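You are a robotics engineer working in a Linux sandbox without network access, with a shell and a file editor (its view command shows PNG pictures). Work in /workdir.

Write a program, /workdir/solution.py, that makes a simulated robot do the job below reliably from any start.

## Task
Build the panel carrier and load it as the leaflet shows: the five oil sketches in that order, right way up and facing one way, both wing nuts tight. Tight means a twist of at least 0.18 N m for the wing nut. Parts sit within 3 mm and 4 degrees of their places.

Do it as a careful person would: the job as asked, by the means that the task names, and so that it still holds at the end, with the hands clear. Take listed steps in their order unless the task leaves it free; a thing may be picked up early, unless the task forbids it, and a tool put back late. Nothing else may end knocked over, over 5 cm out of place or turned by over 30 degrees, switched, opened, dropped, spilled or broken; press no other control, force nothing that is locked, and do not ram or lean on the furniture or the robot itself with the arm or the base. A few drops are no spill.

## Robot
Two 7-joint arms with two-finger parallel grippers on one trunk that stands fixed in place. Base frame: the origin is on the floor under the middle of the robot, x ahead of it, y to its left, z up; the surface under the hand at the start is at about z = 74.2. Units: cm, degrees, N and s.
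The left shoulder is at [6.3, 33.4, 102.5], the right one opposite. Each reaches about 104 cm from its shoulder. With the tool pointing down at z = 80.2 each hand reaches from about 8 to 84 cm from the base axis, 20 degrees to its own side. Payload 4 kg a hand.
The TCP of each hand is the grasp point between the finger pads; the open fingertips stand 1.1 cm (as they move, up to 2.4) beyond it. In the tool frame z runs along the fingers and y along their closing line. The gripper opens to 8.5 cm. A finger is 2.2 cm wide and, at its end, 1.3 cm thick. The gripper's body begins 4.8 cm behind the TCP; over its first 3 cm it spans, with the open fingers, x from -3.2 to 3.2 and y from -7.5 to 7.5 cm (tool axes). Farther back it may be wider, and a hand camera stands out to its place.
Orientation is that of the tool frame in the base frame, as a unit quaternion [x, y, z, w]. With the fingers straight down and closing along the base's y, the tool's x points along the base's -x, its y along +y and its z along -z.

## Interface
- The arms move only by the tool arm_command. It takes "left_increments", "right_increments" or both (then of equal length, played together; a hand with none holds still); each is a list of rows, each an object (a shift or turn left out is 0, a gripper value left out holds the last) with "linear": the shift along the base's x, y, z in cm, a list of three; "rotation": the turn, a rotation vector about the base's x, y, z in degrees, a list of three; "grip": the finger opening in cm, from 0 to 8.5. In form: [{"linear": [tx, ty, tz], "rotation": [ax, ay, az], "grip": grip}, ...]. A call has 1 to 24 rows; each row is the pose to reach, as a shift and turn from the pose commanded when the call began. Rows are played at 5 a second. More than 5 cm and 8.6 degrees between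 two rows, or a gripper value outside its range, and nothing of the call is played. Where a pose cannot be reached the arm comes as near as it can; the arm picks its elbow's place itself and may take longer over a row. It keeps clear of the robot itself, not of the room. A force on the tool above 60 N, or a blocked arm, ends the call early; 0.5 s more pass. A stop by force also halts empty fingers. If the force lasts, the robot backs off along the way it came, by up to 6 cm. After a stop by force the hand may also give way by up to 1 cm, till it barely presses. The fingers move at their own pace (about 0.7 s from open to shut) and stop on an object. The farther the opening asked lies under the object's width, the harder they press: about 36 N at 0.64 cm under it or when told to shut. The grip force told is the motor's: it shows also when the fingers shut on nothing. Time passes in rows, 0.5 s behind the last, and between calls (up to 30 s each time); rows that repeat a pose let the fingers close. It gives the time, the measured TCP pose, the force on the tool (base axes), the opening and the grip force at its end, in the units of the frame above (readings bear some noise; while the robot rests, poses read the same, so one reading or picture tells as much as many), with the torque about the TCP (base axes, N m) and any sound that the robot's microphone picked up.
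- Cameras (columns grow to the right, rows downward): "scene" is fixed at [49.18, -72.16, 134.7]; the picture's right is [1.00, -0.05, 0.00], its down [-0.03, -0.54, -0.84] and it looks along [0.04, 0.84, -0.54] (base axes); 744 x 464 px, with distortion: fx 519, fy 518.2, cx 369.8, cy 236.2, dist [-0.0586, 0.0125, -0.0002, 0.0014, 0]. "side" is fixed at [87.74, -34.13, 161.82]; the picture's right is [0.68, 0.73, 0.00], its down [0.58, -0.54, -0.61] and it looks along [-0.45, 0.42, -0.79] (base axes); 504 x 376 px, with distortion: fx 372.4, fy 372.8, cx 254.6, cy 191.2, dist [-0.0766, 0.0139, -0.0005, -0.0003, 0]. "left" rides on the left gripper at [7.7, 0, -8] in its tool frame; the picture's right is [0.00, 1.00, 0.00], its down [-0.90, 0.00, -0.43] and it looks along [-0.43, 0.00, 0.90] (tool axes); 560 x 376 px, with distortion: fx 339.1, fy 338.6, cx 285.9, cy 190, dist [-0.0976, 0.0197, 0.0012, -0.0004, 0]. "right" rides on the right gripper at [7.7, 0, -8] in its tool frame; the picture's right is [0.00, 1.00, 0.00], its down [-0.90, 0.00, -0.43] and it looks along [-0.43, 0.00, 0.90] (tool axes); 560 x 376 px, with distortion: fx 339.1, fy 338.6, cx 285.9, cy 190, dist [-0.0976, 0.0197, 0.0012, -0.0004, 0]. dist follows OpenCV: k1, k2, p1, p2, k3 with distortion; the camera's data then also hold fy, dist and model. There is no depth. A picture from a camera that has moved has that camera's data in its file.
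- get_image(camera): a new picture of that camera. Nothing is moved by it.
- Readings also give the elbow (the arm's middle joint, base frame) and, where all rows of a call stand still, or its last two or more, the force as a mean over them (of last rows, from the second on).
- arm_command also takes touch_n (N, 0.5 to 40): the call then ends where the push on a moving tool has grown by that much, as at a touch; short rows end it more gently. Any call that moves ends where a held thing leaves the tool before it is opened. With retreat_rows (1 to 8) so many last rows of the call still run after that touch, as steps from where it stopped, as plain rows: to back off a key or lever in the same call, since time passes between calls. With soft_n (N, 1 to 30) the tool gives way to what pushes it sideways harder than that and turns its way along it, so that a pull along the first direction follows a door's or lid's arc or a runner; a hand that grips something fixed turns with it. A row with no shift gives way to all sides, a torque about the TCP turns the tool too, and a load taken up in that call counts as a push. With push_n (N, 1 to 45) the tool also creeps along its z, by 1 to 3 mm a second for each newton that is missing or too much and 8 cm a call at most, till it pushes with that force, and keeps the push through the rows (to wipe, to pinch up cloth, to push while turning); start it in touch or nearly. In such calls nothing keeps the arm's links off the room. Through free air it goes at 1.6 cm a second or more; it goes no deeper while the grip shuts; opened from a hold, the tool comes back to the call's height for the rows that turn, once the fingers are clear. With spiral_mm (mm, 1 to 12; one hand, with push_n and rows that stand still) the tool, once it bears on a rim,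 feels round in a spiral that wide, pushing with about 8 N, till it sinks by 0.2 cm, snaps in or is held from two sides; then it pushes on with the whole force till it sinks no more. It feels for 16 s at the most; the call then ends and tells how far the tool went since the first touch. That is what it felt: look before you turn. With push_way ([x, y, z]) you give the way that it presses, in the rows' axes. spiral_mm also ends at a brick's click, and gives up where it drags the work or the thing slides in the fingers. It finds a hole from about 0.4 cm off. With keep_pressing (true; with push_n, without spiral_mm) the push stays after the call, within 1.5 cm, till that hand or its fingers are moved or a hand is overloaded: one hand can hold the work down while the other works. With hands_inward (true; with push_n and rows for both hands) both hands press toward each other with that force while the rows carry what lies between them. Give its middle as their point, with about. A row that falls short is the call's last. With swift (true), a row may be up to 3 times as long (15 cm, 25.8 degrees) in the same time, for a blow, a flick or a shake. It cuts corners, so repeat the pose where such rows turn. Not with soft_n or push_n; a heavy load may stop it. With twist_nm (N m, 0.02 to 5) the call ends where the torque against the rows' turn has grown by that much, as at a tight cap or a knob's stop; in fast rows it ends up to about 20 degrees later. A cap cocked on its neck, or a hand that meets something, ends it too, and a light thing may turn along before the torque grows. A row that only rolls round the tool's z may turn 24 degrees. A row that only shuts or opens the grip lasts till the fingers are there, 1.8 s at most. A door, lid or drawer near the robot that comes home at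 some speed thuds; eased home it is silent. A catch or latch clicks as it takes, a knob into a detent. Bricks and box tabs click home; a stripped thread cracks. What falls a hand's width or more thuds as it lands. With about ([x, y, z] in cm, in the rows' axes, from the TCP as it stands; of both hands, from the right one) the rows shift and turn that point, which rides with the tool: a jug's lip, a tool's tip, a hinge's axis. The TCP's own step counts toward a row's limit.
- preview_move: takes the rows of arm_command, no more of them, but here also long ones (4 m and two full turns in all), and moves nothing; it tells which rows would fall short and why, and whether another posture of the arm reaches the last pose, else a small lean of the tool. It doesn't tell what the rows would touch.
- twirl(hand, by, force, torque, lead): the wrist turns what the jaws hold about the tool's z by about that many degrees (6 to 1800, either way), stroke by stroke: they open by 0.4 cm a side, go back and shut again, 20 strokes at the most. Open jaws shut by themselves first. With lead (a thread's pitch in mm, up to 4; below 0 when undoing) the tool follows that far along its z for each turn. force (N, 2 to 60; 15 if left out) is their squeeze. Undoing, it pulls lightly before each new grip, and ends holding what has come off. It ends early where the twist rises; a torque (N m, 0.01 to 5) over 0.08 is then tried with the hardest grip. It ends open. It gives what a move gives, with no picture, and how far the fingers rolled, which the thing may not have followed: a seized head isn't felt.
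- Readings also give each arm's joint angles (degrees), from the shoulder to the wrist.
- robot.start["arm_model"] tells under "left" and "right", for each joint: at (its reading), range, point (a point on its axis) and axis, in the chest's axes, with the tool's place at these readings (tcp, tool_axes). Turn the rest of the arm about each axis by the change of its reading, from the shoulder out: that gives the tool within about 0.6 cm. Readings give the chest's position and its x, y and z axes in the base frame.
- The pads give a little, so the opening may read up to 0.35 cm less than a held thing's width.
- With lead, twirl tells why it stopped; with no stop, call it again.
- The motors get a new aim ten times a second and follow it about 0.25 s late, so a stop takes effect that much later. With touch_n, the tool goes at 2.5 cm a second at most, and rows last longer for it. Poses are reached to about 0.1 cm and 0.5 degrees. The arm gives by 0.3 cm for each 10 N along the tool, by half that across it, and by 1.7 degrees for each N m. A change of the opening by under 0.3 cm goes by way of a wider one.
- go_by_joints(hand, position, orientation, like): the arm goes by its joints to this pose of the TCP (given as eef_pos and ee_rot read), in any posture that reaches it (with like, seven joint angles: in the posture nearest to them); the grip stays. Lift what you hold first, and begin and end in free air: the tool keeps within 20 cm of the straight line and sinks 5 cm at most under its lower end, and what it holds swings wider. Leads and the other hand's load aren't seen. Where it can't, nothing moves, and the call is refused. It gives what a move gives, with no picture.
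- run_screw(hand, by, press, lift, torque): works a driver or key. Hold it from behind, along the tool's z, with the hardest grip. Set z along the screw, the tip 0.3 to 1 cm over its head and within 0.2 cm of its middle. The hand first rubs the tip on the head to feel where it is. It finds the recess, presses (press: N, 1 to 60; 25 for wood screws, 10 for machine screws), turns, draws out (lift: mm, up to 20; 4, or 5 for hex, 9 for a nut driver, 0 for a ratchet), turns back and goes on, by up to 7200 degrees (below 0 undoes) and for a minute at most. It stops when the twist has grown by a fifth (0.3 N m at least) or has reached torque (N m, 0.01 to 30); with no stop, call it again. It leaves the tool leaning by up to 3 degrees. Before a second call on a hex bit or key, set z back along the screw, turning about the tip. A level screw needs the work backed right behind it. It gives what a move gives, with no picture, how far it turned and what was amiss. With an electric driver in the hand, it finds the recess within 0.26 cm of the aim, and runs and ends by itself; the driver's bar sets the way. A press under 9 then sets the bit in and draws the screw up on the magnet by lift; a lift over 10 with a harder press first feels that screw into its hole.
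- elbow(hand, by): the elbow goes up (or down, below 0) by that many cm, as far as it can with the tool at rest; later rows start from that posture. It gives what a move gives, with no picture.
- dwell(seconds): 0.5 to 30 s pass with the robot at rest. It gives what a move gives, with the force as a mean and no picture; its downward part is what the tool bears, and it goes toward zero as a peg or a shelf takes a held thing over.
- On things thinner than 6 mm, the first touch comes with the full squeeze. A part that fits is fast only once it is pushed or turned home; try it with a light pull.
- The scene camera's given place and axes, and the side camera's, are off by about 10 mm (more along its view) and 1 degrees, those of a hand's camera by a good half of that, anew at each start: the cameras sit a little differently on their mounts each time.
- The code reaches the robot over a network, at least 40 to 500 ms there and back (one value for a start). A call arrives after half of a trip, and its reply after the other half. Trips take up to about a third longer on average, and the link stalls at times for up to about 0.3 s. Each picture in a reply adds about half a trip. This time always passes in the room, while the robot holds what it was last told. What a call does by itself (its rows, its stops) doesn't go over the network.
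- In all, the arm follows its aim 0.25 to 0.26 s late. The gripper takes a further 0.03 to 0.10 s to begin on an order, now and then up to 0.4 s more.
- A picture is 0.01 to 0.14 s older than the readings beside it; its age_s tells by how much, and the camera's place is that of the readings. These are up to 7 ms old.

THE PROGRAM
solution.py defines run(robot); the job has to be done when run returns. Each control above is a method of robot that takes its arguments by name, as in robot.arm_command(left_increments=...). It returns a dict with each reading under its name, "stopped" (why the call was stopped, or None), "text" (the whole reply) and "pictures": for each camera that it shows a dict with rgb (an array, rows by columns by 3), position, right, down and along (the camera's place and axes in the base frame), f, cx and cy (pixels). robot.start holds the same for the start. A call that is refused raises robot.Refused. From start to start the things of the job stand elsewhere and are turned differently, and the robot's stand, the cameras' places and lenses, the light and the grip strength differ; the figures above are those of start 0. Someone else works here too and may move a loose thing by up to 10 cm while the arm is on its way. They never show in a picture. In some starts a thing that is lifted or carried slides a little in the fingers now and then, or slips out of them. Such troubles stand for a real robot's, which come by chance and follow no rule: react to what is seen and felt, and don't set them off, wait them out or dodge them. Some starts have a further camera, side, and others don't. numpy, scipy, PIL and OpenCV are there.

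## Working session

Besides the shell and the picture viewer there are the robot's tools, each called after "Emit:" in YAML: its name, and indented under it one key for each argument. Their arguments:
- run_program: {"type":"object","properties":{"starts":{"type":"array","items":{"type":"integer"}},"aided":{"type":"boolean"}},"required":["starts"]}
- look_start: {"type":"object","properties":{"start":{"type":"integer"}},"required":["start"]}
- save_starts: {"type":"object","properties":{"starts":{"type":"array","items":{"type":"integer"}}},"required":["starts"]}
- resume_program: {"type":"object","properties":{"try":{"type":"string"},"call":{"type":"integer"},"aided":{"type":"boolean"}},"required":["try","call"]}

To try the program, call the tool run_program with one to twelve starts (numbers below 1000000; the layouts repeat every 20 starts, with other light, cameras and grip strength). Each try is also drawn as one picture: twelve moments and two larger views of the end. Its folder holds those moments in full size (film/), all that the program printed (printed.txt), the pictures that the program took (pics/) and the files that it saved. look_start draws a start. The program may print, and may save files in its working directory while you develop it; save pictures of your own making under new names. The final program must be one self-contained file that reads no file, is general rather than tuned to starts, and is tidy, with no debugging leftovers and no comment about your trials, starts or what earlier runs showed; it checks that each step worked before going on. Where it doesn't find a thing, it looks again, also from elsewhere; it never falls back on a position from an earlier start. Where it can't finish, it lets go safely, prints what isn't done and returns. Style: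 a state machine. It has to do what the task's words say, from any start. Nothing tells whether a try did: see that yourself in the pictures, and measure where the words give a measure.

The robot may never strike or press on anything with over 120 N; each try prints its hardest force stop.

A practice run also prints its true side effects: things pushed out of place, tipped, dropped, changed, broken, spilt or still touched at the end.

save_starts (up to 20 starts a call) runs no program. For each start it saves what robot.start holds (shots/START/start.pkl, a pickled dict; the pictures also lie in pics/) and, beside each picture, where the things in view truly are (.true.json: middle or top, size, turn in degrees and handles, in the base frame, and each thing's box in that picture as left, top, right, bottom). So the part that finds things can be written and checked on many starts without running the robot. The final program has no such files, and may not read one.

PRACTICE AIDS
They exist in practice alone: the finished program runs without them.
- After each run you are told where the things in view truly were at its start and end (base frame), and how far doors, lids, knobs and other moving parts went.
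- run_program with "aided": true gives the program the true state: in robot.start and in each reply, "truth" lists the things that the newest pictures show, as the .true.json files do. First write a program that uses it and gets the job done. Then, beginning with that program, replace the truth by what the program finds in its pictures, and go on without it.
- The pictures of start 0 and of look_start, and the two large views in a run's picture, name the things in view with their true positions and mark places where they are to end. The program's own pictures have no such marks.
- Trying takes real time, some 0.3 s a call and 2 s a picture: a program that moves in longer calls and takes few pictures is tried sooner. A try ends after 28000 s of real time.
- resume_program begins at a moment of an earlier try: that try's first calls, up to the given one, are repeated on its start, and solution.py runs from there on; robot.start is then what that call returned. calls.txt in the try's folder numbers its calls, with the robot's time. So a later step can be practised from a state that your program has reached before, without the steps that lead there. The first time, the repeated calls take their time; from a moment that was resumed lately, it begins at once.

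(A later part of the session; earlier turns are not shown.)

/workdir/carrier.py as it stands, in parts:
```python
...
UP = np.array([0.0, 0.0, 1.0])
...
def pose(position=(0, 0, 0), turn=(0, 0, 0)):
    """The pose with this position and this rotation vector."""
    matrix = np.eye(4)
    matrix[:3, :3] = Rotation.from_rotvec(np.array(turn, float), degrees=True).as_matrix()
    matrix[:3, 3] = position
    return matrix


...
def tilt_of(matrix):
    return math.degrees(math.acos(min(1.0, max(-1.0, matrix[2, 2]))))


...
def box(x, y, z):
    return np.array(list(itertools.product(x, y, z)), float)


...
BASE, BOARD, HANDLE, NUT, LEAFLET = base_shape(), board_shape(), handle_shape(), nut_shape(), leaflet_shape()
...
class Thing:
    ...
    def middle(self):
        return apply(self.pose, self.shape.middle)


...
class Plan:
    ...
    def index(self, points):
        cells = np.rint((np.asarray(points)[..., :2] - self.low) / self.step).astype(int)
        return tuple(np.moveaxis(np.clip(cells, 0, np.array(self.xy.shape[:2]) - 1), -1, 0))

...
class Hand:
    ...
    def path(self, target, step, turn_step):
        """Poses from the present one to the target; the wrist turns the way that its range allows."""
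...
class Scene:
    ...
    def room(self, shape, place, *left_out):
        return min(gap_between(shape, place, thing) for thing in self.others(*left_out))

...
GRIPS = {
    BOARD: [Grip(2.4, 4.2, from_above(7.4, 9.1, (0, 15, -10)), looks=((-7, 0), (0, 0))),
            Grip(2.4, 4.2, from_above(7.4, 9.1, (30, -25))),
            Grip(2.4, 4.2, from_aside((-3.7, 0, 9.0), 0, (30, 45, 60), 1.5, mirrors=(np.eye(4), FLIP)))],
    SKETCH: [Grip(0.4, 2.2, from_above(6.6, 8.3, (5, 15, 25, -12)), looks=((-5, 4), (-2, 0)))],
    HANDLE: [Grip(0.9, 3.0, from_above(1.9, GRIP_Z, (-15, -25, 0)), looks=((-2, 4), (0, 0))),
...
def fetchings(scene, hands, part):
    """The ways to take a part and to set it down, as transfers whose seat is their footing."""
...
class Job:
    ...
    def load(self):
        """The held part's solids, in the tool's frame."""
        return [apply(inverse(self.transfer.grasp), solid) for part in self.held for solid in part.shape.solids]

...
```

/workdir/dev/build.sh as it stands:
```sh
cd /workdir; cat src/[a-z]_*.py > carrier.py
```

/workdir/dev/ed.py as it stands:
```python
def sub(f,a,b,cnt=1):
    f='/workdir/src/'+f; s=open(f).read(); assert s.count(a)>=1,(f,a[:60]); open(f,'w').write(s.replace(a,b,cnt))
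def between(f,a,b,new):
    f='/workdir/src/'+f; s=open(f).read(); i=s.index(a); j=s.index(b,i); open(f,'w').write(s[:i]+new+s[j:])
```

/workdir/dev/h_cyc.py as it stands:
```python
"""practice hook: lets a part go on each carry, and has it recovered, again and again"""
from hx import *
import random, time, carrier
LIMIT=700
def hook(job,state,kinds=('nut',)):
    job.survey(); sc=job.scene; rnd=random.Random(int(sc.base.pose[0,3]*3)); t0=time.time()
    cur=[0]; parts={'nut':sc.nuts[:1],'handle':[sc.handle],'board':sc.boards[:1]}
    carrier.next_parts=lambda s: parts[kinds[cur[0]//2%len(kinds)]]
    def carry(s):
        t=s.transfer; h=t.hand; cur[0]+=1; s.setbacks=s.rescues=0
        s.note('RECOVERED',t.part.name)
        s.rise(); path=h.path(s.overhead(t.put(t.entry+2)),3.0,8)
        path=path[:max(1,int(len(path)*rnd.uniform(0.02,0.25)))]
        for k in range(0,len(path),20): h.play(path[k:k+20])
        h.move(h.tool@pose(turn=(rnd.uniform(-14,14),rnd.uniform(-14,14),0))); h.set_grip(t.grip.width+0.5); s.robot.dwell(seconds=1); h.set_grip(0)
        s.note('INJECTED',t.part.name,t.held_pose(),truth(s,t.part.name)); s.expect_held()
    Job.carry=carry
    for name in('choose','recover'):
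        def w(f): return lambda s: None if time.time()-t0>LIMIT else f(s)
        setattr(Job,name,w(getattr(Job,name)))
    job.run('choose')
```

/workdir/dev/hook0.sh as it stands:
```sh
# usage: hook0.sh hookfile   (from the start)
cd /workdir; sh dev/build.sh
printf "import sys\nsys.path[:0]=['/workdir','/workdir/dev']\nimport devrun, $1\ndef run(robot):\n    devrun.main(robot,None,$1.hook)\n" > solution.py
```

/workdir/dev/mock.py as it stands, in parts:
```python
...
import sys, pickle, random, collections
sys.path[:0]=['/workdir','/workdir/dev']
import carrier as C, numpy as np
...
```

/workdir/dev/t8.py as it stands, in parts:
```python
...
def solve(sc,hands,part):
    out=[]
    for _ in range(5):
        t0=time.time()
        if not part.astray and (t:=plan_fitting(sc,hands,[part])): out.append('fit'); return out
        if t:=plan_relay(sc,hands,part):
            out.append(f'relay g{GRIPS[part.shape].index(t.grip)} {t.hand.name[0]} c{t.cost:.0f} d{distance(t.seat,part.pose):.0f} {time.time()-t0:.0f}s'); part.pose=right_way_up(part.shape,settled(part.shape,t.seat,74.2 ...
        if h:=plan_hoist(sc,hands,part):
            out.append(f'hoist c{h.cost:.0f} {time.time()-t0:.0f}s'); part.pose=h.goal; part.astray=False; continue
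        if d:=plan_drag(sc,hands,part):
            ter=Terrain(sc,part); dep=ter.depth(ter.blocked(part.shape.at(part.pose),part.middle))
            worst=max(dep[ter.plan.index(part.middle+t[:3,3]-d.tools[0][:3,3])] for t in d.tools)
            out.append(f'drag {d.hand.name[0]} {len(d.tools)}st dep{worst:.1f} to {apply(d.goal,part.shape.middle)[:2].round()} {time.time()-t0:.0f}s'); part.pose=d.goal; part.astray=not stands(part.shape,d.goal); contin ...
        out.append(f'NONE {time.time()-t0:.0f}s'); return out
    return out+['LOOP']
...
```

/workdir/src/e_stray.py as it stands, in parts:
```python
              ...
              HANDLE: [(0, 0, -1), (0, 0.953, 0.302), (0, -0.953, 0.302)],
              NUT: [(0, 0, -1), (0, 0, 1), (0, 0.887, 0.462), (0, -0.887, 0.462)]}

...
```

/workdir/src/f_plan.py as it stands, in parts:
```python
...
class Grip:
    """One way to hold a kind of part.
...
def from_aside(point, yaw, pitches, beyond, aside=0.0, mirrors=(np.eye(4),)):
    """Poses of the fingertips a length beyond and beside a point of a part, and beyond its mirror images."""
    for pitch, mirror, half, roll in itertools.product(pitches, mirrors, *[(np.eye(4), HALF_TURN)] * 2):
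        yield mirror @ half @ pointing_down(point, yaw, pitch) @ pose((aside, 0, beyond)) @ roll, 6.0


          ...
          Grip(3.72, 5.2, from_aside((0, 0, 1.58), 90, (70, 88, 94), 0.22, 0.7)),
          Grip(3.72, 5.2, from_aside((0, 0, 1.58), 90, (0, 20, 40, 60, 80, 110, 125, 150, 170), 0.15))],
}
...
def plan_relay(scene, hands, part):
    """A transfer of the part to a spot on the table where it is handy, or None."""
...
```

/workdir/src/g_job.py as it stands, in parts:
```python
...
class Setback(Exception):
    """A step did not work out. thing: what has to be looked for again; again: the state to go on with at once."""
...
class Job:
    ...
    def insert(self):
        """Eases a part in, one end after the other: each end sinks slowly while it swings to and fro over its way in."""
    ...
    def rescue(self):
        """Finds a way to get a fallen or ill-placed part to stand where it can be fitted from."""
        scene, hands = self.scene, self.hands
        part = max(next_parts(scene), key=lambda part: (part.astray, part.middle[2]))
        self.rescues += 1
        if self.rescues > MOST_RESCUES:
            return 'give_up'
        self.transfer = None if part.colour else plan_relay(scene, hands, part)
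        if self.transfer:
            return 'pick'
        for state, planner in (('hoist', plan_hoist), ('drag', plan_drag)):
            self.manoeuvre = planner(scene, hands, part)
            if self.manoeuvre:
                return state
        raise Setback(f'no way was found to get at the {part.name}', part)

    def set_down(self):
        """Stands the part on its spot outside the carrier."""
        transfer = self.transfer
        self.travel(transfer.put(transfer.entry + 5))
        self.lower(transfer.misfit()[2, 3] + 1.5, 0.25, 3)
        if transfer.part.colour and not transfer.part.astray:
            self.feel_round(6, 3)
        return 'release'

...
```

```bash
cd /workdir; for d in runs/056*/*/; do echo $d; ls $d | head -20; done; f=$(ls runs/056*/*15*/log.txt 2>/dev/null | head -1); echo $f; grep -E "search|hunt|drag |transfer|SETBACK" $f | cut -c1-220 | head -50
```

```text
runs/056_start15/film/
00_0s.png
01_25s.png
02_48s.png
03_107s.png
04_128s.png
05_180s.png
06_225s.png
07_295s.png
08_365s.png
09_464s.png
10_546s.png
11_656s.png
runs/056_start15/pics/
000_left.json
000_left.png
000_right.json
000_right.png
000_scene.json
000_scene.png
000_side.json
000_side.png
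004_right.json
004_right.png
006_right.json
006_right.png
009_right.json
009_right.png
011_right.json
011_right.png
014_right.json
014_right.png
016_right.json
016_right.png
runs/056_start29/film/
00_0s.png
01_24s.png
02_46s.png
03_105s.png
04_136s.png
05_186s.png
06_236s.png
07_303s.png
08_380s.png
09_497s.png
10_620s.png
11_737s.png
runs/056_start29/pics/
000_left.json
000_left.png
000_right.json
000_right.png
000_scene.json
000_scene.png
000_side.json
000_side.png
004_right.json
004_right.png
006_right.json
006_right.png
009_right.json
009_right.png
011_right.json
011_right.png
014_right.json
014_right.png
016_right.json
016_right.png
```

```bash
cd /workdir; for s in 15 29; do echo == $s; grep -E "search|hunt|drag |transfer|SETBACK|INJ|RECOV" runs/056_start$s/log.txt | grep -v == | cut -c1-260 | head -34; done; cat dev/hx.py dev/plan1.py
```

```text
== 15
30 p14 transfer nut right [58.25 -22.69 74.19 | 0.0 0.0 61.9] [-8.62 0.00 13.16 | 0.0 0.0 40.0] [0.00 -0.00 3.53 | -180.0 0.0 0.0] 14.28
44 p17 RECOVERED nut
51 p18 INJECTED nut [56.62 -21.29 92.25 | 5.5 2.2 68.9] [([67.6, -21.2, 75.3], -147.0, 0), ([54.4, -21.0, 75.0], -96.0, 90)]
51 p18 SETBACK carry the nut left the fingers
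61 p22 hunt nut (0.46 0.69  91) (0.09 0.37  150) (0.16 0.36  13) (0.46 0.70  91) (0.20 0.40  159) (0.15 0.39  25) (0.45 0.70  91) (0.08 0.36  140) (0.41 0.47 R 118) (-0.07 0.40 R 118) (0.17 0.36 R 0) (0.24 0.35 R 180) (0.34 0.52 R 118) (0.19 0.37 R 0) (0.41 0.
61 p22 search nut [55.60 -21.12 74.98 | 79.4 -68.2 -86.2] [ 54.49 -20.96  74.95] astray 
61 p22 drag nut right [54.74 -20.96 78.19 | 155.9 90.0 -0.0] [55.24 -21.21 78.19 | -177.3 31.3 0.0] 27
77 p26 hunt nut (0.49 0.73  91) (0.36 0.44  162) (0.19 0.35  22) (0.46 0.48 R 118) (0.21 0.37 R 180) (-0.01 0.36 R 118) (0.46 0.48 R 118) (0.22 0.41 R 0) (0.45 0.50 R 118)
77 p26 search nut [55.76 -21.37 74.99 | -33.2 123.7 125.5] [ 55.48 -20.28  74.96] astray 
77 p26 drag nut right [55.48 -20.53 78.19 | 155.9 90.0 -0.0] [55.39 -21.22 78.19 | 169.1 61.6 -0.0] 9
91 p30 hunt nut (0.43 0.70  91) (0.18 0.36  40) (0.23 0.42  162) (0.37 0.49 R 118) (0.24 0.39 R 0) (0.24 0.36 R 180) (0.38 0.50 R 118) (-0.06 0.36 R 118) (-0.06 0.38 R 118) (0.38 0.48 R 118)
91 p30 search nut [55.73 -21.97 75.01 | -91.0 -9.5 -16.7] [ 55.82 -20.86  74.99] astray 
91 p30 drag nut right [55.82 -21.11 78.23 | 155.9 90.0 -0.0] [55.04 -21.09 78.23 | 169.1 61.6 -0.0] 9
106 p34 hunt nut (0.60 0.68  90) (0.23 0.38  142) (0.60 0.68  90) (0.24 0.36  29) (0.61 0.67  90) (0.55 0.42 R 118) (0.48 0.45 R 118) (0.48 0.45 R 118)
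106 p34 search nut [54.40 -21.46 74.96 | -84.3 32.1 -4.9] [ 54.86 -20.44  74.95] astray 
106 p34 drag nut right [54.86 -20.69 78.17 | 155.9 90.0 -0.0] [55.64 -21.38 78.17 | 137.9 115.7 -0.0] 9
121 p38 hunt nut (0.44 0.71  92) (0.29 0.39  169) (0.37 0.48 R 118) (0.26 0.36 R 0) (0.37 0.48 R 118) (0.37 0.49 R 118)
121 p38 search nut [55.69 -22.32 74.98 | -5.9 117.9 110.9] [ 55.89 -21.22  74.94] astray 
121 p38 drag nut right [55.89 -21.47 78.18 | 155.9 90.0 -0.0] [55.10 -20.76 78.18 | 169.1 61.6 -0.0] 9
136 p42 hunt nut (0.43 0.72  91) (0.43 0.74  92) (0.23 0.41  169) (0.15 0.36  23) (0.43 0.73  91) (0.39 0.43  23) (0.06 0.36  99) (0.36 0.51 R 118) (-0.08 0.36 R 118) (0.28 0.43 R 118) (0.27 0.38 R 180) (0.35 0.49 R 118)
136 p42 search nut [54.92 -21.32 74.99 | 13.4 109.1 97.8] [ 55.49 -20.36  74.96] astray 
136 p42 drag nut right [55.49 -20.61 78.17 | 155.9 90.0 -0.0] [55.58 -21.29 78.17 | 137.9 115.7 -0.0] 9
151 p46 hunt nut (0.43 0.73  91) (0.13 0.36  34) (0.22 0.42  163) (0.37 0.48 R 118) (-0.10 0.35 R 118) (0.25 0.39 R 180) (0.37 0.48 R 118) (0.21 0.35 R 0) (-0.06 0.39 R 118) (0.30 0.42 R 118)
151 p46 search nut [55.20 -22.29 75.00 | -91.3 -5.0 -21.2] [ 55.4  -21.18  74.98] astray 
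151 p46 drag nut right [55.40 -21.43 78.21 | 155.9 90.0 -0.0] [55.32 -20.72 78.21 | 169.1 61.6 -0.0] 9
166 p50 hunt nut (0.40 0.74  91) (0.20 0.43  23) (-0.03 0.38  136) (0.40 0.75  91) (0.15 0.35  30) (0.26 0.45  141) (0.39 0.77  91) (-0.16 0.40  127) (0.17 0.36  17) (0.33 0.49 R 118) (-0.12 0.37 R 118) (0.21 0.38 R 180) (0.31 0.50 R 118) (-0.14 0.36 R 118) (0
166 p50 search nut [54.90 -21.19 75.00 | 12.9 108.8 98.4] [ 55.47 -20.23  74.97] astray 
166 p50 drag nut right [55.47 -20.48 78.19 | 155.9 90.0 -0.0] [55.56 -21.16 78.19 | 137.9 115.7 -0.0] 9
181 p54 hunt nut (0.42 0.72  92) (-0.02 0.36  162) (0.18 0.36  44) (0.31 0.47  38) (0.08 0.39  84) (0.07 0.41  145) (0.31 0.49  40) (0.13 0.40  146) (0.35 0.48 R 118) (-0.07 0.37 R 118) (0.22 0.36 R 0) (0.25 0.36 R 0) (0.23 0.37 R 118) (0.24 0.37 R 118) (0.23 
181 p54 search nut [55.04 -21.97 75.03 | -5.5 116.9 110.6] [ 55.26 -20.87  75.  ] astray 
181 p54 drag nut right [55.26 -21.12 78.23 | 155.9 90.0 -0.0] [55.09 -21.06 78.23 | 177.3 31.3 -0.0] 14
196 p58 hunt nut (0.42 0.69  91) (0.34 0.45  164) (0.36 0.52  33) (0.01 0.38  84) (0.34 0.42 R 118) (0.20 0.36 R 0) (-0.09 0.38 R 118) (0.20 0.43 R 0) (0.13 0.41 R 118) (0.34 0.44 R 118) (-0.09 0.39 R 118)
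196 p58 search nut [54.49 -21.35 75.03 | -91.5 28.2 -53.6] [ 55.37 -20.66  75.01] astray 
196 p58 drag nut right [55.12 -20.66 78.22 | 155.9 90.0 -0.0] [55.18 -20.82 78.22 | 115.7 137.9 -0.0] 14
== 29
30 p14 transfer nut right [60.45 -2.11 74.22 | 0.0 0.0 50.4] [-8.62 0.00 13.16 | -0.0 -0.0 -130.0] [0.00 -0.00 3.53 | -180.0 0.0 0.0] 0.67
44 p17 RECOVERED nut
51 p18 INJECTED nut [59.82 -0.97 92.36 | -0.9 -16.4 57.3] [([57.8, 5.0, 75.3], -108.0, 0), ([68.4, 6.0, 75.3], 17.0, 0)]
51 p18 SETBACK carry the nut left the fingers
61 p22 hunt nut (0.59 0.75  5) (0.50 0.57  130) (0.28 0.46  131) (0.59 0.75 R 0) (0.38 0.56 R 118) (0.31 0.49 R 118) (0.38 0.58 R 118) (0.30 0.47 R 118) (0.59 0.75 R 0) (0.48 0.62 R 0) (0.31 0.35 R 118) (0.59 0.76 S 0)
61 p22 search nut [68.50 6.06 74.22 | 0.0 0.0 17.1] [68.5   6.06 75.34]  
61 p22 transfer nut right [68.50 6.06 74.22 | 0.0 0.0 17.1] [69.40 2.60 74.22 | 0.0 0.0 0.0] [-0.00 -1.31 3.14 | -104.1 -104.1 -37.9] 15.53
90 p28 hunt nut (0.63 0.62  40) (0.39 0.41  111) (0.60 0.74  19) (-0.28 0.36  95) (0.07 0.43  97) (0.59 0.66  13) (0.08 0.43  97) (0.07 0.36  100) (0.57 0.50  114) (0.45 0.47  50) (0.58 0.82 R 0) (-0.00 0.36 R 118) (0.04 0.41 R 118) (0.58 0.82 R 0) (0.58 0.83 
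90 p28 search nut [69.46 2.92 74.22 | 0.0 0.0 180.0] [69.46  2.92 75.34]  
90 p28 transfer nut left [69.46 2.92 74.22 | 0.0 0.0 180.0] [-8.62 0.00 13.16 | 0.0 0.0 -30.0] [-0.00 0.00 3.53 | 0.0 180.0 0.0] 4.37
102 p31 RECOVERED nut
109 p32 INJECTED nut [64.52 3.71 92.54 | 22.5 4.5 -163.1] [([57.8, 5.0, 75.3], -108.0, 0), ([73.9, 6.1, 75.3], -13.0, 0)]
109 p32 SETBACK carry the nut left the fingers
119 p36 hunt nut (0.56 0.75  4) (0.56 0.73  8) (0.12 0.42  112) (0.55 0.78 R 0) (0.02 0.37 R 118) (0.14 0.43 R 118) (0.55 0.79 R 0) (0.55 0.78 R 0) (0.09 0.35 R 118) (0.54 0.78 S 0)
119 p36 search nut [73.98 6.09 74.22 | 0.0 0.0 167.0] [73.98  6.09 75.34]  
119 p36 transfer nut left [73.98 6.09 74.22 | 0.0 0.0 167.0] [69.40 2.60 74.22 | 0.0 0.0 60.0] [0.44 0.30 3.68 | 166.1 52.4 -21.9] 5.27
147 p42 hunt nut (0.60 0.59  50) (0.45 0.40  109) (0.61 0.86  17) (0.42 0.41  108) (0.62 0.60  55) (0.44 0.41  118) (0.58 0.65  32) (0.31 0.41  113) (0.59 0.82 R 0) (-0.04 0.36 R 118) (0.09 0.44 R 118) (0.59 0.82 R 0) (-0.04 0.36 R 118) (0.16 0.37 R 118) (0.59
147 p42 search nut [69.41 2.87 74.22 | 0.0 0.0 94.9] [69.41  2.87 75.34]  
147 p42 transfer nut left [69.41 2.87 74.22 | 0.0 0.0 94.9] [-8.62 0.00 13.16 | 0.0 0.0 -30.0] [-0.00 0.00 3.53 | 0.0 180.0 0.0] 4.38
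159 p45 RECOVERED nut
166 p46 INJECTED nut [68.79 3.39 92.38 | -6.7 -17.0 103.7] [([57.8, 5.0, 75.3], -108.0, 0), ([60.2, 10.5, 74.9], -130.0, 118)]
166 p46 SETBACK carry the nut left the fingers
176 p50 hunt nut (0.62 0.58  118) (0.55 0.41  39) (0.62 0.57 R 118) (0.62 0.57 R 118) (0.36 0.37 R 180) (0.62 0.57 R 118)
176 p50 search nut [61.10 9.87 75.44 | 57.4 -122.8 -74.5] [60.34 10.5  74.92] astray far
184 p54 hunt nut (0.77 0.57  119) (0.27 0.37  120) (0.77 0.57 R 118) (0.14 0.39 R 118) (0.77 0.57 R 118) (0.77 0.57 R 118) (0.14 0.38 R 118)
184 p54 search nut [61.10 9.87 75.43 | 57.7 -122.5 -74.3] [60.34 10.5  74.91] astray 
184 p54 transfer nut left [61.10 9.87 75.43 | 57.7 -122.5 -74.3] [61.00 11.00 75.51 | 116.8 -31.3 -18.1] [0.00 1.91 0.89 | 54.3 54.3 -77.6] 50.33
210 p60 hunt nut (0.52 0.76  170) (0.09 0.38  78) (0.52 0.75  170) (0.09 0.40  80) (0.47 0.68 R 180) (0.26 0.39 R 118) (0.27 0.37 R 118) (0.26 0.39 R 118)
210 p60 search nut [59.11 7.21 76.45 | -164.2 43.2 -3.4] [59.21  7.39 75.34] astray 
210 p60 transfer nut left [59.11 7.21 76.45 | -164.2 43.2 -3.4] [63.80 2.60 76.06 | 140.0 -0.0 0.0] [0.00 0.35 -0.42 | 7.9 -7.9 89.8] 29.48
236 p66 hunt nut (0.71 0.54  97) (0.17 0.37  135) (0.46 0.35  46) (0.71 0.56  97) (0.71 0.55  97) (0.23 0.41  130) (0.60 0.41 R 118) (0.56 0.40 R 118) (0.64 0.39 R 118)
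236 p66 search nut [64.37 -1.64 75.10 | -97.2 8.4 12.9] [64.29 -0.53 74.95] astray 
236 p66 drag nut right [64.29 -0.78 78.22 | 173.9 46.6 -0.0] [63.68 -0.77 78.22 | 163.1 76.1 -0.0] 9
251 p70 hunt nut (0.77 0.62  94) (0.03 0.36  151) (0.60 0.36  29) (0.77 0.62  94) (0.17 0.40  142) (0.55 0.47  37) (0.77 0.61  94) (0.57 0.35  44) (0.01 0.40  150) (0.76 0.47 R 118) (0.76 0.47 R 118) (0.20 0.39 R 118) (0.76 0.47 R 118)
"""helpers for hooks"""
from carrier import *
import devrun
def step(job,s):
    try: return getattr(job,s)()
    except Setback as z:
        job.note('SETBACK',s,z); job.missing=z.thing; return z.again or 'recover'
def truth(job,key):
    tr=job.robot.get_image(camera=job.hand.name)['truth']
    return [(x['centre'],x['yaw'],x['tilt']) for x in tr if key in x['name']]
def save(job,name):
    for h in job.hands: h.reading={k:v for k,v in h.reading.items() if k!='pictures'}
    devrun.P(open(f's{devrun.R.n:04d}_{name}.pkl','wb')).dump((job,name,devrun.R.n)); job.note('== saved',name)
def fetch(job,part):
    sc=job.scene
    job.transfer=t=plan(sc,job.hands,part,sc.table,[part.pose],GRIPS[part.shape][:1])
    job.pick(); job.lift(); return t
def drop_at(job,place,height=0.5):
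    t=job.transfer; low=apply(place,t.part.shape.corners)[:,2].min()
    place=lifted(place,job.scene.table_z+height-low)
    job.travel(place@t.grasp); job.holder=None; job.hand.set_grip(8.5)
    job.hand.move(job.hand.tool@pose((0,0,-7))); job.hand.shift((0,0,8)); t.part.pose=place
from find1 import *
import pickle
ORDER=('purple','blue','green','yellow','red')
class R: pass
def mk(i):
    r=R(); r.start=pickle.load(open(f'/workdir/shots/{i}/start.pkl','rb')); hands=[Hand(r,n) for n in('right','left')]
    sc=Scene(74.2); sc.order=ORDER; sc.base.pose=tr(i,'carrier base')[0]; sc.handle.pose=tr(i,'carrying handle')[0]
    for t,p in zip(sc.boards+sc.nuts,tr(i,'grooved end board')+tr(i,'wing nut')): t.pose=p
    for c in ORDER: sc.sketches[c].pose=tr(i,c+' oil sketch')[0]
    sc.place_stand()
    L=tr(i,'leaflet')
    sc.leaflet.pose=L[0]@pose((0,-9.5,0)) if L else upright((sc.base.pose[0,3]+28,0,74.2),-90)
    if sc.base.pose[:3,1]@sc.sketches['red'].pose[:3,1]<0: sc.base.pose=sc.base.pose@HALF_TURN
    x=min(t.pose[0,3] for t in sc.others())-12
    sc.outline=np.array([(x,-55,74.2),(90,-55,74.2),(90,55,74.2),(x,55,74.2)],float)
    return sc,hands
def go(sc,hands):
    out=[]
    while parts:=next_parts(sc):
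        t=plan_fitting(sc,hands,parts) or plan_relay(sc,hands,parts[0])
        if t is None: out.append(parts[0].name.upper()+' NONE'); break
        room=sc.room(t.grip.hand_shape,t.take(),t.part)
        out.append(('' if t.fitting else f'RELAY{GRIPS[t.part.shape].index(t.grip)} {distance(t.seat,t.part.pose):.0f}cm ')+f"{t.part.name[:2]}{t.hand.name[0].upper()} {t.cost:.0f}"+(f" p{180-tilt_of(t.grasp):.0f}" if tilt_of(t.grasp)<179 else '')+(f" r{room:.1f}" if room<1.5 else ''))
        t.part.pose=t.host.pose@t.seat
        if t.fitting: sc.carrier.append(t.part)
    return out
if __name__=='__main__':
  for i in (list(map(int,sys.argv[1:])) or range(20)):
    t=time.time(); print(i,' | '.join(go(*mk(i))),round(time.time()-t),flush=True)
```

```bash
cd /workdir; ls runs/056_start15/*.pkl | head -30 | xargs -n1 basename | tr '\n' ' '; echo; ls runs/056_start29/*.pkl | xargs -n1 basename | tr '\n' ' '; cat > dev/n90.py <<'E'
import sys; sys.path[:0]=['/workdir','/workdir/dev']
import devrun, glob
from carrier import *
import carrier
for f in sorted(glob.glob('/workdir/runs/056_start15/s*_rescue.pkl'))[:4]+sorted(glob.glob('/workdir/runs/056_start29/s*_rescue.pkl')):
    job,_,_=devrun.load(f); sc=job.scene; nut=sc.nuts[0]
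    ways=sorted(fetchings(sc,job.hands,nut),key=lambda w:w.cost)
    print(f[-24:],nut.middle.round(2),'tilt',round(tilt_of(nut.pose)),'roll',round(np.degrees(np.arcsin(nut.pose[2,0]))),'room',round(sc.room(NUT,nut.pose,nut),1),[(GRIPS[NUT].index(w.grip),w.hand.name[0],round(w.cost),round(tilt_of(w.seat))) for w in ways[:4]])
E
sh dev/build.sh; python dev/n90.py
```

```text
s0000_survey.pkl s0030_choose.pkl s0030_pick.pkl s0043_lift.pkl s0051_recover.pkl s0053_search.pkl s0061_choose.pkl s0061_drag.pkl s0061_rescue.pkl s0068_choose.pkl s0068_search.pkl s0077_choose.pkl s0077_drag.pkl s0077_rescue.pkl s0082_choose.pkl s0082_search.pkl s0091_choose.pkl s0091_drag.pkl s0091_rescue.pkl s0097_choose.pkl s0097_search.pkl s0106_choose.pkl s0106_drag.pkl s0106_rescue.pkl s0112_choose.pkl s0112_search.pkl s0121_choose.pkl s0121_drag.pkl s0121_rescue.pkl s0127_choose.pkl 
s0000_survey.pkl s0030_choose.pkl s0030_pick.pkl s0043_lift.pkl s0051_recover.pkl s0053_search.pkl s0061_choose.pkl s0061_pick.pkl s0061_rescue.pkl s0072_lift.pkl s0073_set_down.pkl s0078_release.pkl s0080_choose.pkl s0080_search.pkl s0090_choose.pkl s0090_pick.pkl s0101_lift.pkl s0109_recover.pkl s0111_search.pkl s0119_choose.pkl s0119_pick.pkl s0119_rescue.pkl s0129_lift.pkl s0130_set_down.pkl s0136_release.pkl s0138_choose.pkl s0138_search.pkl s0147_choose.pkl s0147_pick.pkl s0158_lift.pkl s0166_recover.pkl s0168_search.pkl s0176_choose.pkl s0176_search.pkl s0184_choose.pkl s0184_pick.pkl s0184_rescue.pkl s0194_lift.pkl s0195_set_down.pkl s0199_release.pkl s0201_choose.pkl s0201_search.pkl s0210_choose.pkl s0210_pick.pkl s0210_rescue.pkl s0220_lift.pkl s0221_set_down.pkl s0225_release.pkl s0227_choose.pkl s0227_search.pkl s0236_choose.pkl s0236_drag.pkl s0236_rescue.pkl s0242_choose.pkl s0242_search.pkl s0251_choose.pkl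 s0251_pick.pkl s0251_rescue.pkl s0262_lift.pkl s0263_set_down.pkl s0269_release.pkl start15/s0061_rescue.pkl [ 54.49 -20.96  74.95] tilt 91 roll -17 room 3.3 []
start15/s0077_rescue.pkl [ 55.48 -20.28  74.96] tilt 91 roll -15 room 4.0 []
start15/s0091_rescue.pkl [ 55.82 -20.86  74.99] tilt 91 roll 17 room 4.4 []
start15/s0106_rescue.pkl [ 54.86 -20.44  74.95] tilt 90 roll -18 room 3.7 []
start29/s0061_rescue.pkl [68.5   6.06 75.34] tilt 0 roll 0 room 0.1 [(5, 'r', 15, 0), (5, 'r', 15, 0), (2, 'l', 23, 0), (2, 'l', 23, 0)]
start29/s0119_rescue.pkl [73.98  6.09 75.34] tilt 0 roll 0 room 1.5 [(3, 'l', 3, 0), (3, 'l', 4, 0), (1, 'r', 6, 0), (1, 'l', 7, 0)]
start29/s0184_rescue.pkl [60.34 10.5  74.91] tilt 118 roll 0 room 2.6 [(5, 'l', 50, 120), (5, 'r', 53, 120), (5, 'r', 53, 120), (5, 'l', 54, 120)]
start29/s0210_rescue.pkl [59.21  7.39 75.34] tilt 170 roll 0 room -0.0 [(5, 'r', 26, 140), (5, 'l', 26, 140), (5, 'l', 26, 140), (5, 'l', 26, 140)]
start29/s0236_rescue.pkl [64.29 -0.53 74.95] tilt 97 roll -13 room 5.0 []
start29/s0251_rescue.pkl [63.32 -0.05 74.99] tilt 94 roll 11 room 4.6 [(4, 'l', 12, 26), (4, 'l', 30, 120)]
```

```bash
cd /workdir; cat > /tmp/e1.py <<'E'
import sys; sys.path.insert(0,'/workdir/dev')
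from ed import *
sub('e_stray.py',"""              NUT: [(0, 0, -1), (0, 0, 1), (0, 0.887, 0.462), (0, -0.887, 0.462)]}""",
"""              NUT: [(0, 0, -1), (0, 0, 1), (0, 0.887, 0.462), (0, -0.887, 0.462), *box((-0.3, 0.3), (-0.954, 0.954), [0])]}""")
sub('f_plan.py',"""          Grip(3.72, 5.2, from_aside((0, 0, 1.58), 90, (0, 20,""",
"""          Grip(3.72, 5.2, from_aside((0, 0, 1.58), 90, (45, 60), 0.55, 0.68, [pose(turn=way * UP) for way in (-17, 17)])),
          Grip(3.72, 5.2, from_aside((0, 0, 1.58), 90, (0, 20,""")
between('g_job.py',"""        self.transfer = None if part.colour else plan_relay""","""    def set_down""","""        self.transfer = None if part.colour else plan_relay(scene, hands, part)
        if not self.transfer or self.transfer.cost > 35:
            for state, planner in (('hoist', plan_hoist), ('drag', plan_drag)):
                self.manoeuvre = planner(scene, hands, part)
                if self.manoeuvre:
                    return state
        if not self.transfer:
            raise Setback(f'no way was found to get at the {part.name}', part)
        return 'pick'

""")
E
python /tmp/e1.py; sh dev/build.sh; python dev/n90.py
sed -i "s/'dnut':/'rnut':(NUT,(.3,.954,0)),'dnut':/" dev/t8.py
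sed -i "s/        if t:=plan_relay(sc,hands,part):/        if (t:=plan_relay(sc,hands,part)) and (t.cost<=35 or not (plan_hoist(sc,hands,part) or plan_drag(sc,hands,part))):/" dev/t8.py
cd dev; (timeout 280 python t8.py rnut 0 1 2 3 4 5 6 7 8 9 > /tmp/a.txt 2>&1 &  timeout 280 python t8.py rnut 10 11 12 13 14 15 16 17 18 19 > /tmp/b.txt 2>&1; wait); cat /tmp/a.txt /tmp/b.txt
```

```text
start15/s0061_rescue.pkl [ 54.49 -20.96  74.95] tilt 91 roll -17 room 3.3 []
start15/s0077_rescue.pkl [ 55.48 -20.28  74.96] tilt 91 roll -15 room 4.0 []
start15/s0091_rescue.pkl [ 55.82 -20.86  74.99] tilt 91 roll 17 room 4.4 [(5, 'l', 6, 4), (5, 'r', 6, 8), (5, 'l', 6, 20), (5, 'r', 7, 20)]
start15/s0106_rescue.pkl [ 54.86 -20.44  74.95] tilt 90 roll -18 room 3.7 [(5, 'r', 6, 8), (5, 'r', 7, 20), (5, 'l', 8, 20), (5, 'l', 8, 8)]
start29/s0061_rescue.pkl [68.5   6.06 75.34] tilt 0 roll 0 room 0.1 [(6, 'r', 15, 0), (6, 'r', 15, 0), (2, 'l', 23, 0), (2, 'l', 23, 0)]
start29/s0119_rescue.pkl [73.98  6.09 75.34] tilt 0 roll 0 room 1.5 [(3, 'l', 3, 0), (3, 'l', 4, 0), (1, 'r', 6, 0), (1, 'l', 7, 0)]
start29/s0184_rescue.pkl [60.34 10.5  74.91] tilt 118 roll 0 room 2.6 [(6, 'l', 50, 120), (6, 'r', 53, 120), (6, 'r', 53, 120), (6, 'l', 54, 120)]
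start29/s0210_rescue.pkl [59.21  7.39 75.34] tilt 170 roll 0 room -0.0 [(6, 'r', 26, 140), (6, 'l', 26, 140), (6, 'l', 26, 140), (6, 'l', 26, 140)]
start29/s0236_rescue.pkl [64.29 -0.53 74.95] tilt 97 roll -13 room 5.0 []
start29/s0251_rescue.pkl [63.32 -0.05 74.99] tilt 94 roll 11 room 4.6 [(4, 'l', 12, 26), (4, 'l', 30, 120)]
0 [53.  5.] room4.9 relay g5 r c7 d1 3s | fit
1 [53.  3.] room0.6 drag l 24st dep0.7 to [54.  5.] 5s | relay g5 l c9 d3 2s | fit
2 [49. 11.] room5.0 relay g5 l c8 d1 1s | fit
3 [57.  7.] room5.0 drag l 22st dep0.0 to [56.  8.] 10s | relay g5 r c11 d1 2s | fit
4 [52. 14.] room1.9 relay g5 l c7 d5 7s | fit
5 [ 46. -12.] room2.6 drag r 27st dep0.0 to [ 46. -11.] 20s | relay g5 r c8 d11 9s | fit
6 [ 40. -18.] room1.2 relay g5 r c25 d6 2s | fit
7 [56.  5.] room2.1 drag l 19st dep0.0 to [60.  3.] 14s | relay g5 r c9 d4 1s | fit
8 [63. -9.] room0.7 drag r 13st dep0.7 to [65. -5.] 6s | relay g5 r c7 d2 2s | fit
9 [66.  7.] room4.0 relay g5 l c8 d1 1s | fit
10 [55.  8.] room5.0 relay g5 l c8 d2 1s | fit
11 [57.  1.] room1.9 drag l 28st dep0.0 to [63.  0.] 15s | relay g5 r c10 d2 2s | fit
12 [ 28. -15.] room2.0 drag l 11st dep0.0 to [ 28. -17.] 2s | relay g5 l c9 d6 2s | fit
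13 [59. -4.] room4.4 drag r 9st dep0.0 to [59. -3.] 6s | relay g5 l c10 d1 1s | fit
14 [43. -4.] room2.1 relay g5 l c15 d4 4s | fit
15 [ 65. -23.] room5.0 relay g5 r c18 d2 1s | fit
16 [ 63. -12.] room3.4 drag r 10st dep0.0 to [ 65. -14.] 9s | relay g5 l c15 d1 2s | fit
17 [ 74. -18.] room2.5 drag r 6st dep0.0 to [ 71. -17.] 18s | relay g5 r c16 d2 4s | fit
18 [59.  5.] room3.2 drag l 17st dep0.0 to [61.  6.] 9s | relay g5 r c8 d1 1s | fit
19 [55. -0.] room4.7 relay g5 l c6 d1 2s | fit
```

```bash
cd /workdir; sed -i 's/90, (45, 60), 0.55, 0.68, \[pose(turn=way \* UP) for way in (-17, 17)\])),/90, (45, 60, 75, 88), 0.55, 0.68, [pose(turn=a * UP) for a in (-17, 17)])),/' src/f_plan.py; sh dev/build.sh; python dev/n90.py | cut -c1-200; cd dev; (timeout 200 python t8.py rnut 1 3 5 7 8 > /tmp/a.txt 2>&1 &  timeout 200 python t8.py rnut 11 12 13 16 17 18 > /tmp/b.txt 2>&1; wait); cat /tmp/a.txt /tmp/b.txt
```

```text
start15/s0061_rescue.pkl [ 54.49 -20.96  74.95] tilt 91 roll -17 room 3.3 []
start15/s0077_rescue.pkl [ 55.48 -20.28  74.96] tilt 91 roll -15 room 4.0 [(5, 'r', 6, 14), (5, 'r', 7, 20), (5, 'l', 9, 14), (5, 'r', 36, 120)]
start15/s0091_rescue.pkl [ 55.82 -20.86  74.99] tilt 91 roll 17 room 4.4 [(5, 'l', 6, 4), (5, 'r', 6, 8), (5, 'r', 6, 14), (5, 'r', 6, 20)]
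start15/s0106_rescue.pkl [ 54.86 -20.44  74.95] tilt 90 roll -18 room 3.7 [(5, 'r', 6, 14), (5, 'r', 6, 20), (5, 'r', 6, 8), (5, 'r', 7, 20)]
start29/s0061_rescue.pkl [68.5   6.06 75.34] tilt 0 roll 0 room 0.1 [(6, 'r', 15, 0), (6, 'r', 15, 0), (2, 'l', 23, 0), (2, 'l', 23, 0)]
start29/s0119_rescue.pkl [73.98  6.09 75.34] tilt 0 roll 0 room 1.5 [(3, 'l', 3, 0), (3, 'l', 4, 0), (1, 'r', 6, 0), (1, 'l', 7, 0)]
start29/s0184_rescue.pkl [60.34 10.5  74.91] tilt 118 roll 0 room 2.6 [(6, 'l', 50, 120), (6, 'r', 53, 120), (6, 'r', 53, 120), (6, 'l', 54, 120)]
start29/s0210_rescue.pkl [59.21  7.39 75.34] tilt 170 roll 0 room -0.0 [(6, 'r', 26, 140), (6, 'l', 26, 140), (6, 'l', 26, 140), (6, 'l', 26, 140)]
start29/s0236_rescue.pkl [64.29 -0.53 74.95] tilt 97 roll -13 room 5.0 []
start29/s0251_rescue.pkl [63.32 -0.05 74.99] tilt 94 roll 11 room 4.6 [(4, 'l', 12, 26), (4, 'l', 30, 120)]
1 [53.  3.] room0.6 drag l 24st dep0.7 to [54.  5.] 8s | relay g5 l c9 d3 4s | fit
3 [57.  7.] room5.0 relay g5 l c26 d3 2s | relay g4 l c7 d0 5s | fit
5 [ 46. -12.] room2.6 relay g5 l c21 d10 7s | fit
7 [56.  5.] room2.1 drag l 25st dep0.0 to [57.  8.] 11s | relay g5 l c7 d1 2s | fit
8 [63. -9.] room0.7 relay g5 l c31 d3 4s | relay g4 l c7 d0 4s | fit
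11 [57.  1.] room1.9 drag l 32st dep0.0 to [60.  6.] 25s | relay g5 r c20 d1 2s | fit
12 [ 28. -15.] room2.0 drag l 11st dep0.0 to [ 28. -17.] 3s | relay g5 l c9 d6 3s | fit
13 [59. -4.] room4.4 relay g5 l c7 d10 23s | fit
16 [ 63. -12.] room3.4 relay g5 r c9 d12 25s | fit
17 [ 74. -18.] room2.5 relay g5 r c31 d13 35s | fit
18 [59.  5.] room3.2 drag l 11st dep0.0 to [61.  6.] 15s | relay g5 l c7 d1 3s | fit
```

```bash
cd /workdir; sed -i 's/rnd.uniform(-14,14),rnd.uniform(-14,14)/rnd.uniform(-25,25),rnd.uniform(-25,25)/; s/LIMIT=700/LIMIT=600/' dev/h_cyc.py; sh dev/build.sh; cd dev; timeout 250 python -u mock.py 0.03 5 2>&1 | tail -3; sh hook0.sh h_cyc; cat ../solution.py
```

```text
gauge: the red left the fingers
The carrier is built and loaded, and both nuts are tight.
5 369 {'survey': 1, 'choose': 13, 'pick': 12, 'lift': 11, 'carry': 11, 'thread_board': 2, 'seat': 8, 'release': 8, 'check': 8, 'recover': 2, 'search': 2, 'gauge': 7, 'insert': 6, 'start_nut': 2, 'straddle': 4, 'stroke': 12, 'finish': 1}
import sys
sys.path[:0]=['/workdir','/workdir/dev']
import devrun, h_cyc
def run(robot):
    devrun.main(robot,None,h_cyc.hook)
```

Emit:
run_program:
  starts: [15,29]
  aided: true

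```text
start 15: the program ran to its end; ended at 635 s after 251 calls; force stops 0; side effects: none; picture: runs/057_start15/film.png
truly, at the start (base frame, cm): carrier base middle [46.5, -4.1, 81.3], turned 88.0 degrees; grooved end board middle [43.1, 11.2, 79.6], turned 82.0 degrees; grooved end board middle [54.5, 19.7, 79.6], turned -68.0 degrees; purple oil sketch middle [54.5, -34.8, 79.8], turned -106.0 degrees; blue oil sketch middle [65.3, -38.0, 79.8], turned -106.0 degrees; green oil sketch middle [49.1, -33.3, 79.8], turned -106.0 degrees; yellow oil sketch middle [70.6, -39.5, 79.8], turned -106.0 degrees; red oil sketch middle [59.9, -36.4, 79.8], turned -106.0 degrees; carrying handle middle [68.2, 11.7, 76.7], turned 90.0 degrees; wing nut middle [67.6, -21.2, 75.3], turned -147.0 degrees; wing nut middle [58.1, -22.7, 75.3], turned -118.0 degrees; slotted drying stand middle [59.9, -36.4, 75.4], turned -106.0 degrees
truly, at the end (base frame, cm): carrier base middle [46.5, -4.1, 81.3], turned 88.0 degrees; grooved end board middle [43.1, 11.2, 79.6], turned 82.0 degrees; grooved end board middle [54.5, 19.7, 79.6], turned -68.0 degrees; purple oil sketch middle [54.5, -34.8, 79.8], turned -106.0 degrees; blue oil sketch middle [65.3, -38.0, 79.8], turned -106.0 degrees; green oil sketch middle [49.1, -33.3, 79.8], turned -106.0 degrees; yellow oil sketch middle [70.6, -39.5, 79.8], turned -106.0 degrees; red oil sketch middle [59.9, -36.4, 79.8], turned -106.0 degrees; carrying handle middle [68.2, 11.7, 76.7], turned 90.0 degrees; wing nut middle [67.6, -21.2, 75.3], turned -147.0 degrees; wing nut middle [49.0, -10.2, 76.8], turned -139.0 degrees; slotted drying stand middle [59.9, -36.4, 75.4], turned -106.0 degrees; leaflet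 middle [85.2, 2.9, 87.5], turned -93.0 degrees
carry: the nut left the fingers
carry: the nut left the fingers
carry: the nut left the fingers
carry: the nut left the fingers

start 29: the program ran to its end; ended at 645 s after 271 calls; force stops 0; side effects: none; picture: runs/057_start29/film.png
truly, at the start (base frame, cm): carrier base middle [44.8, -2.8, 81.3], turned -85.0 degrees; grooved end board middle [52.7, 23.2, 79.6], turned 83.0 degrees; grooved end board middle [41.1, 32.4, 79.6], turned -101.0 degrees; purple oil sketch middle [46.9, -29.3, 79.8], turned -91.0 degrees; blue oil sketch middle [58.1, -29.5, 79.8], turned -91.0 degrees; green oil sketch middle [41.3, -29.2, 79.8], turned -91.0 degrees; yellow oil sketch middle [63.7, -29.6, 79.8], turned -91.0 degrees; red oil sketch middle [52.5, -29.4, 79.8], turned -91.0 degrees; carrying handle middle [67.0, 17.3, 76.7], turned 92.0 degrees; wing nut middle [57.8, 5.0, 75.3], turned -108.0 degrees; wing nut middle [60.3, -2.1, 75.3], turned 50.0 degrees; slotted drying stand middle [52.5, -29.4, 75.4], turned -91.0 degrees
truly, at the end (base frame, cm): carrier base middle [44.8, -2.8, 81.3], turned -85.0 degrees; grooved end board middle [52.7, 23.2, 79.6], turned 83.0 degrees; grooved end board middle [41.1, 32.4, 79.6], turned -101.0 degrees; purple oil sketch middle [46.9, -29.3, 79.8], turned -91.0 degrees; blue oil sketch middle [58.1, -29.5, 79.8], turned -91.0 degrees; green oil sketch middle [41.3, -29.2, 79.8], turned -91.0 degrees; yellow oil sketch middle [63.7, -29.6, 79.8], turned -91.0 degrees; red oil sketch middle [52.5, -29.4, 79.8], turned -91.0 degrees; carrying handle middle [67.0, 17.3, 76.7], turned 92.0 degrees; wing nut middle [57.8, 5.0, 75.3], turned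 -108.0 degrees; wing nut middle [50.4, -3.2, 77.1], turned -106.0 degrees; slotted drying stand middle [52.5, -29.4, 75.4], turned -91.0 degrees; leaflet middle [85.8, 7.4, 87.5], turned -83.0 degrees
carry: the nut left the fingers
pick: the fingers did not get hold of the nut
carry: the nut left the fingers
carry: the nut left the fingers
carry: the nut left the fingers
carry: the nut left the fingers
pick: the fingers did not get hold of the nut
```

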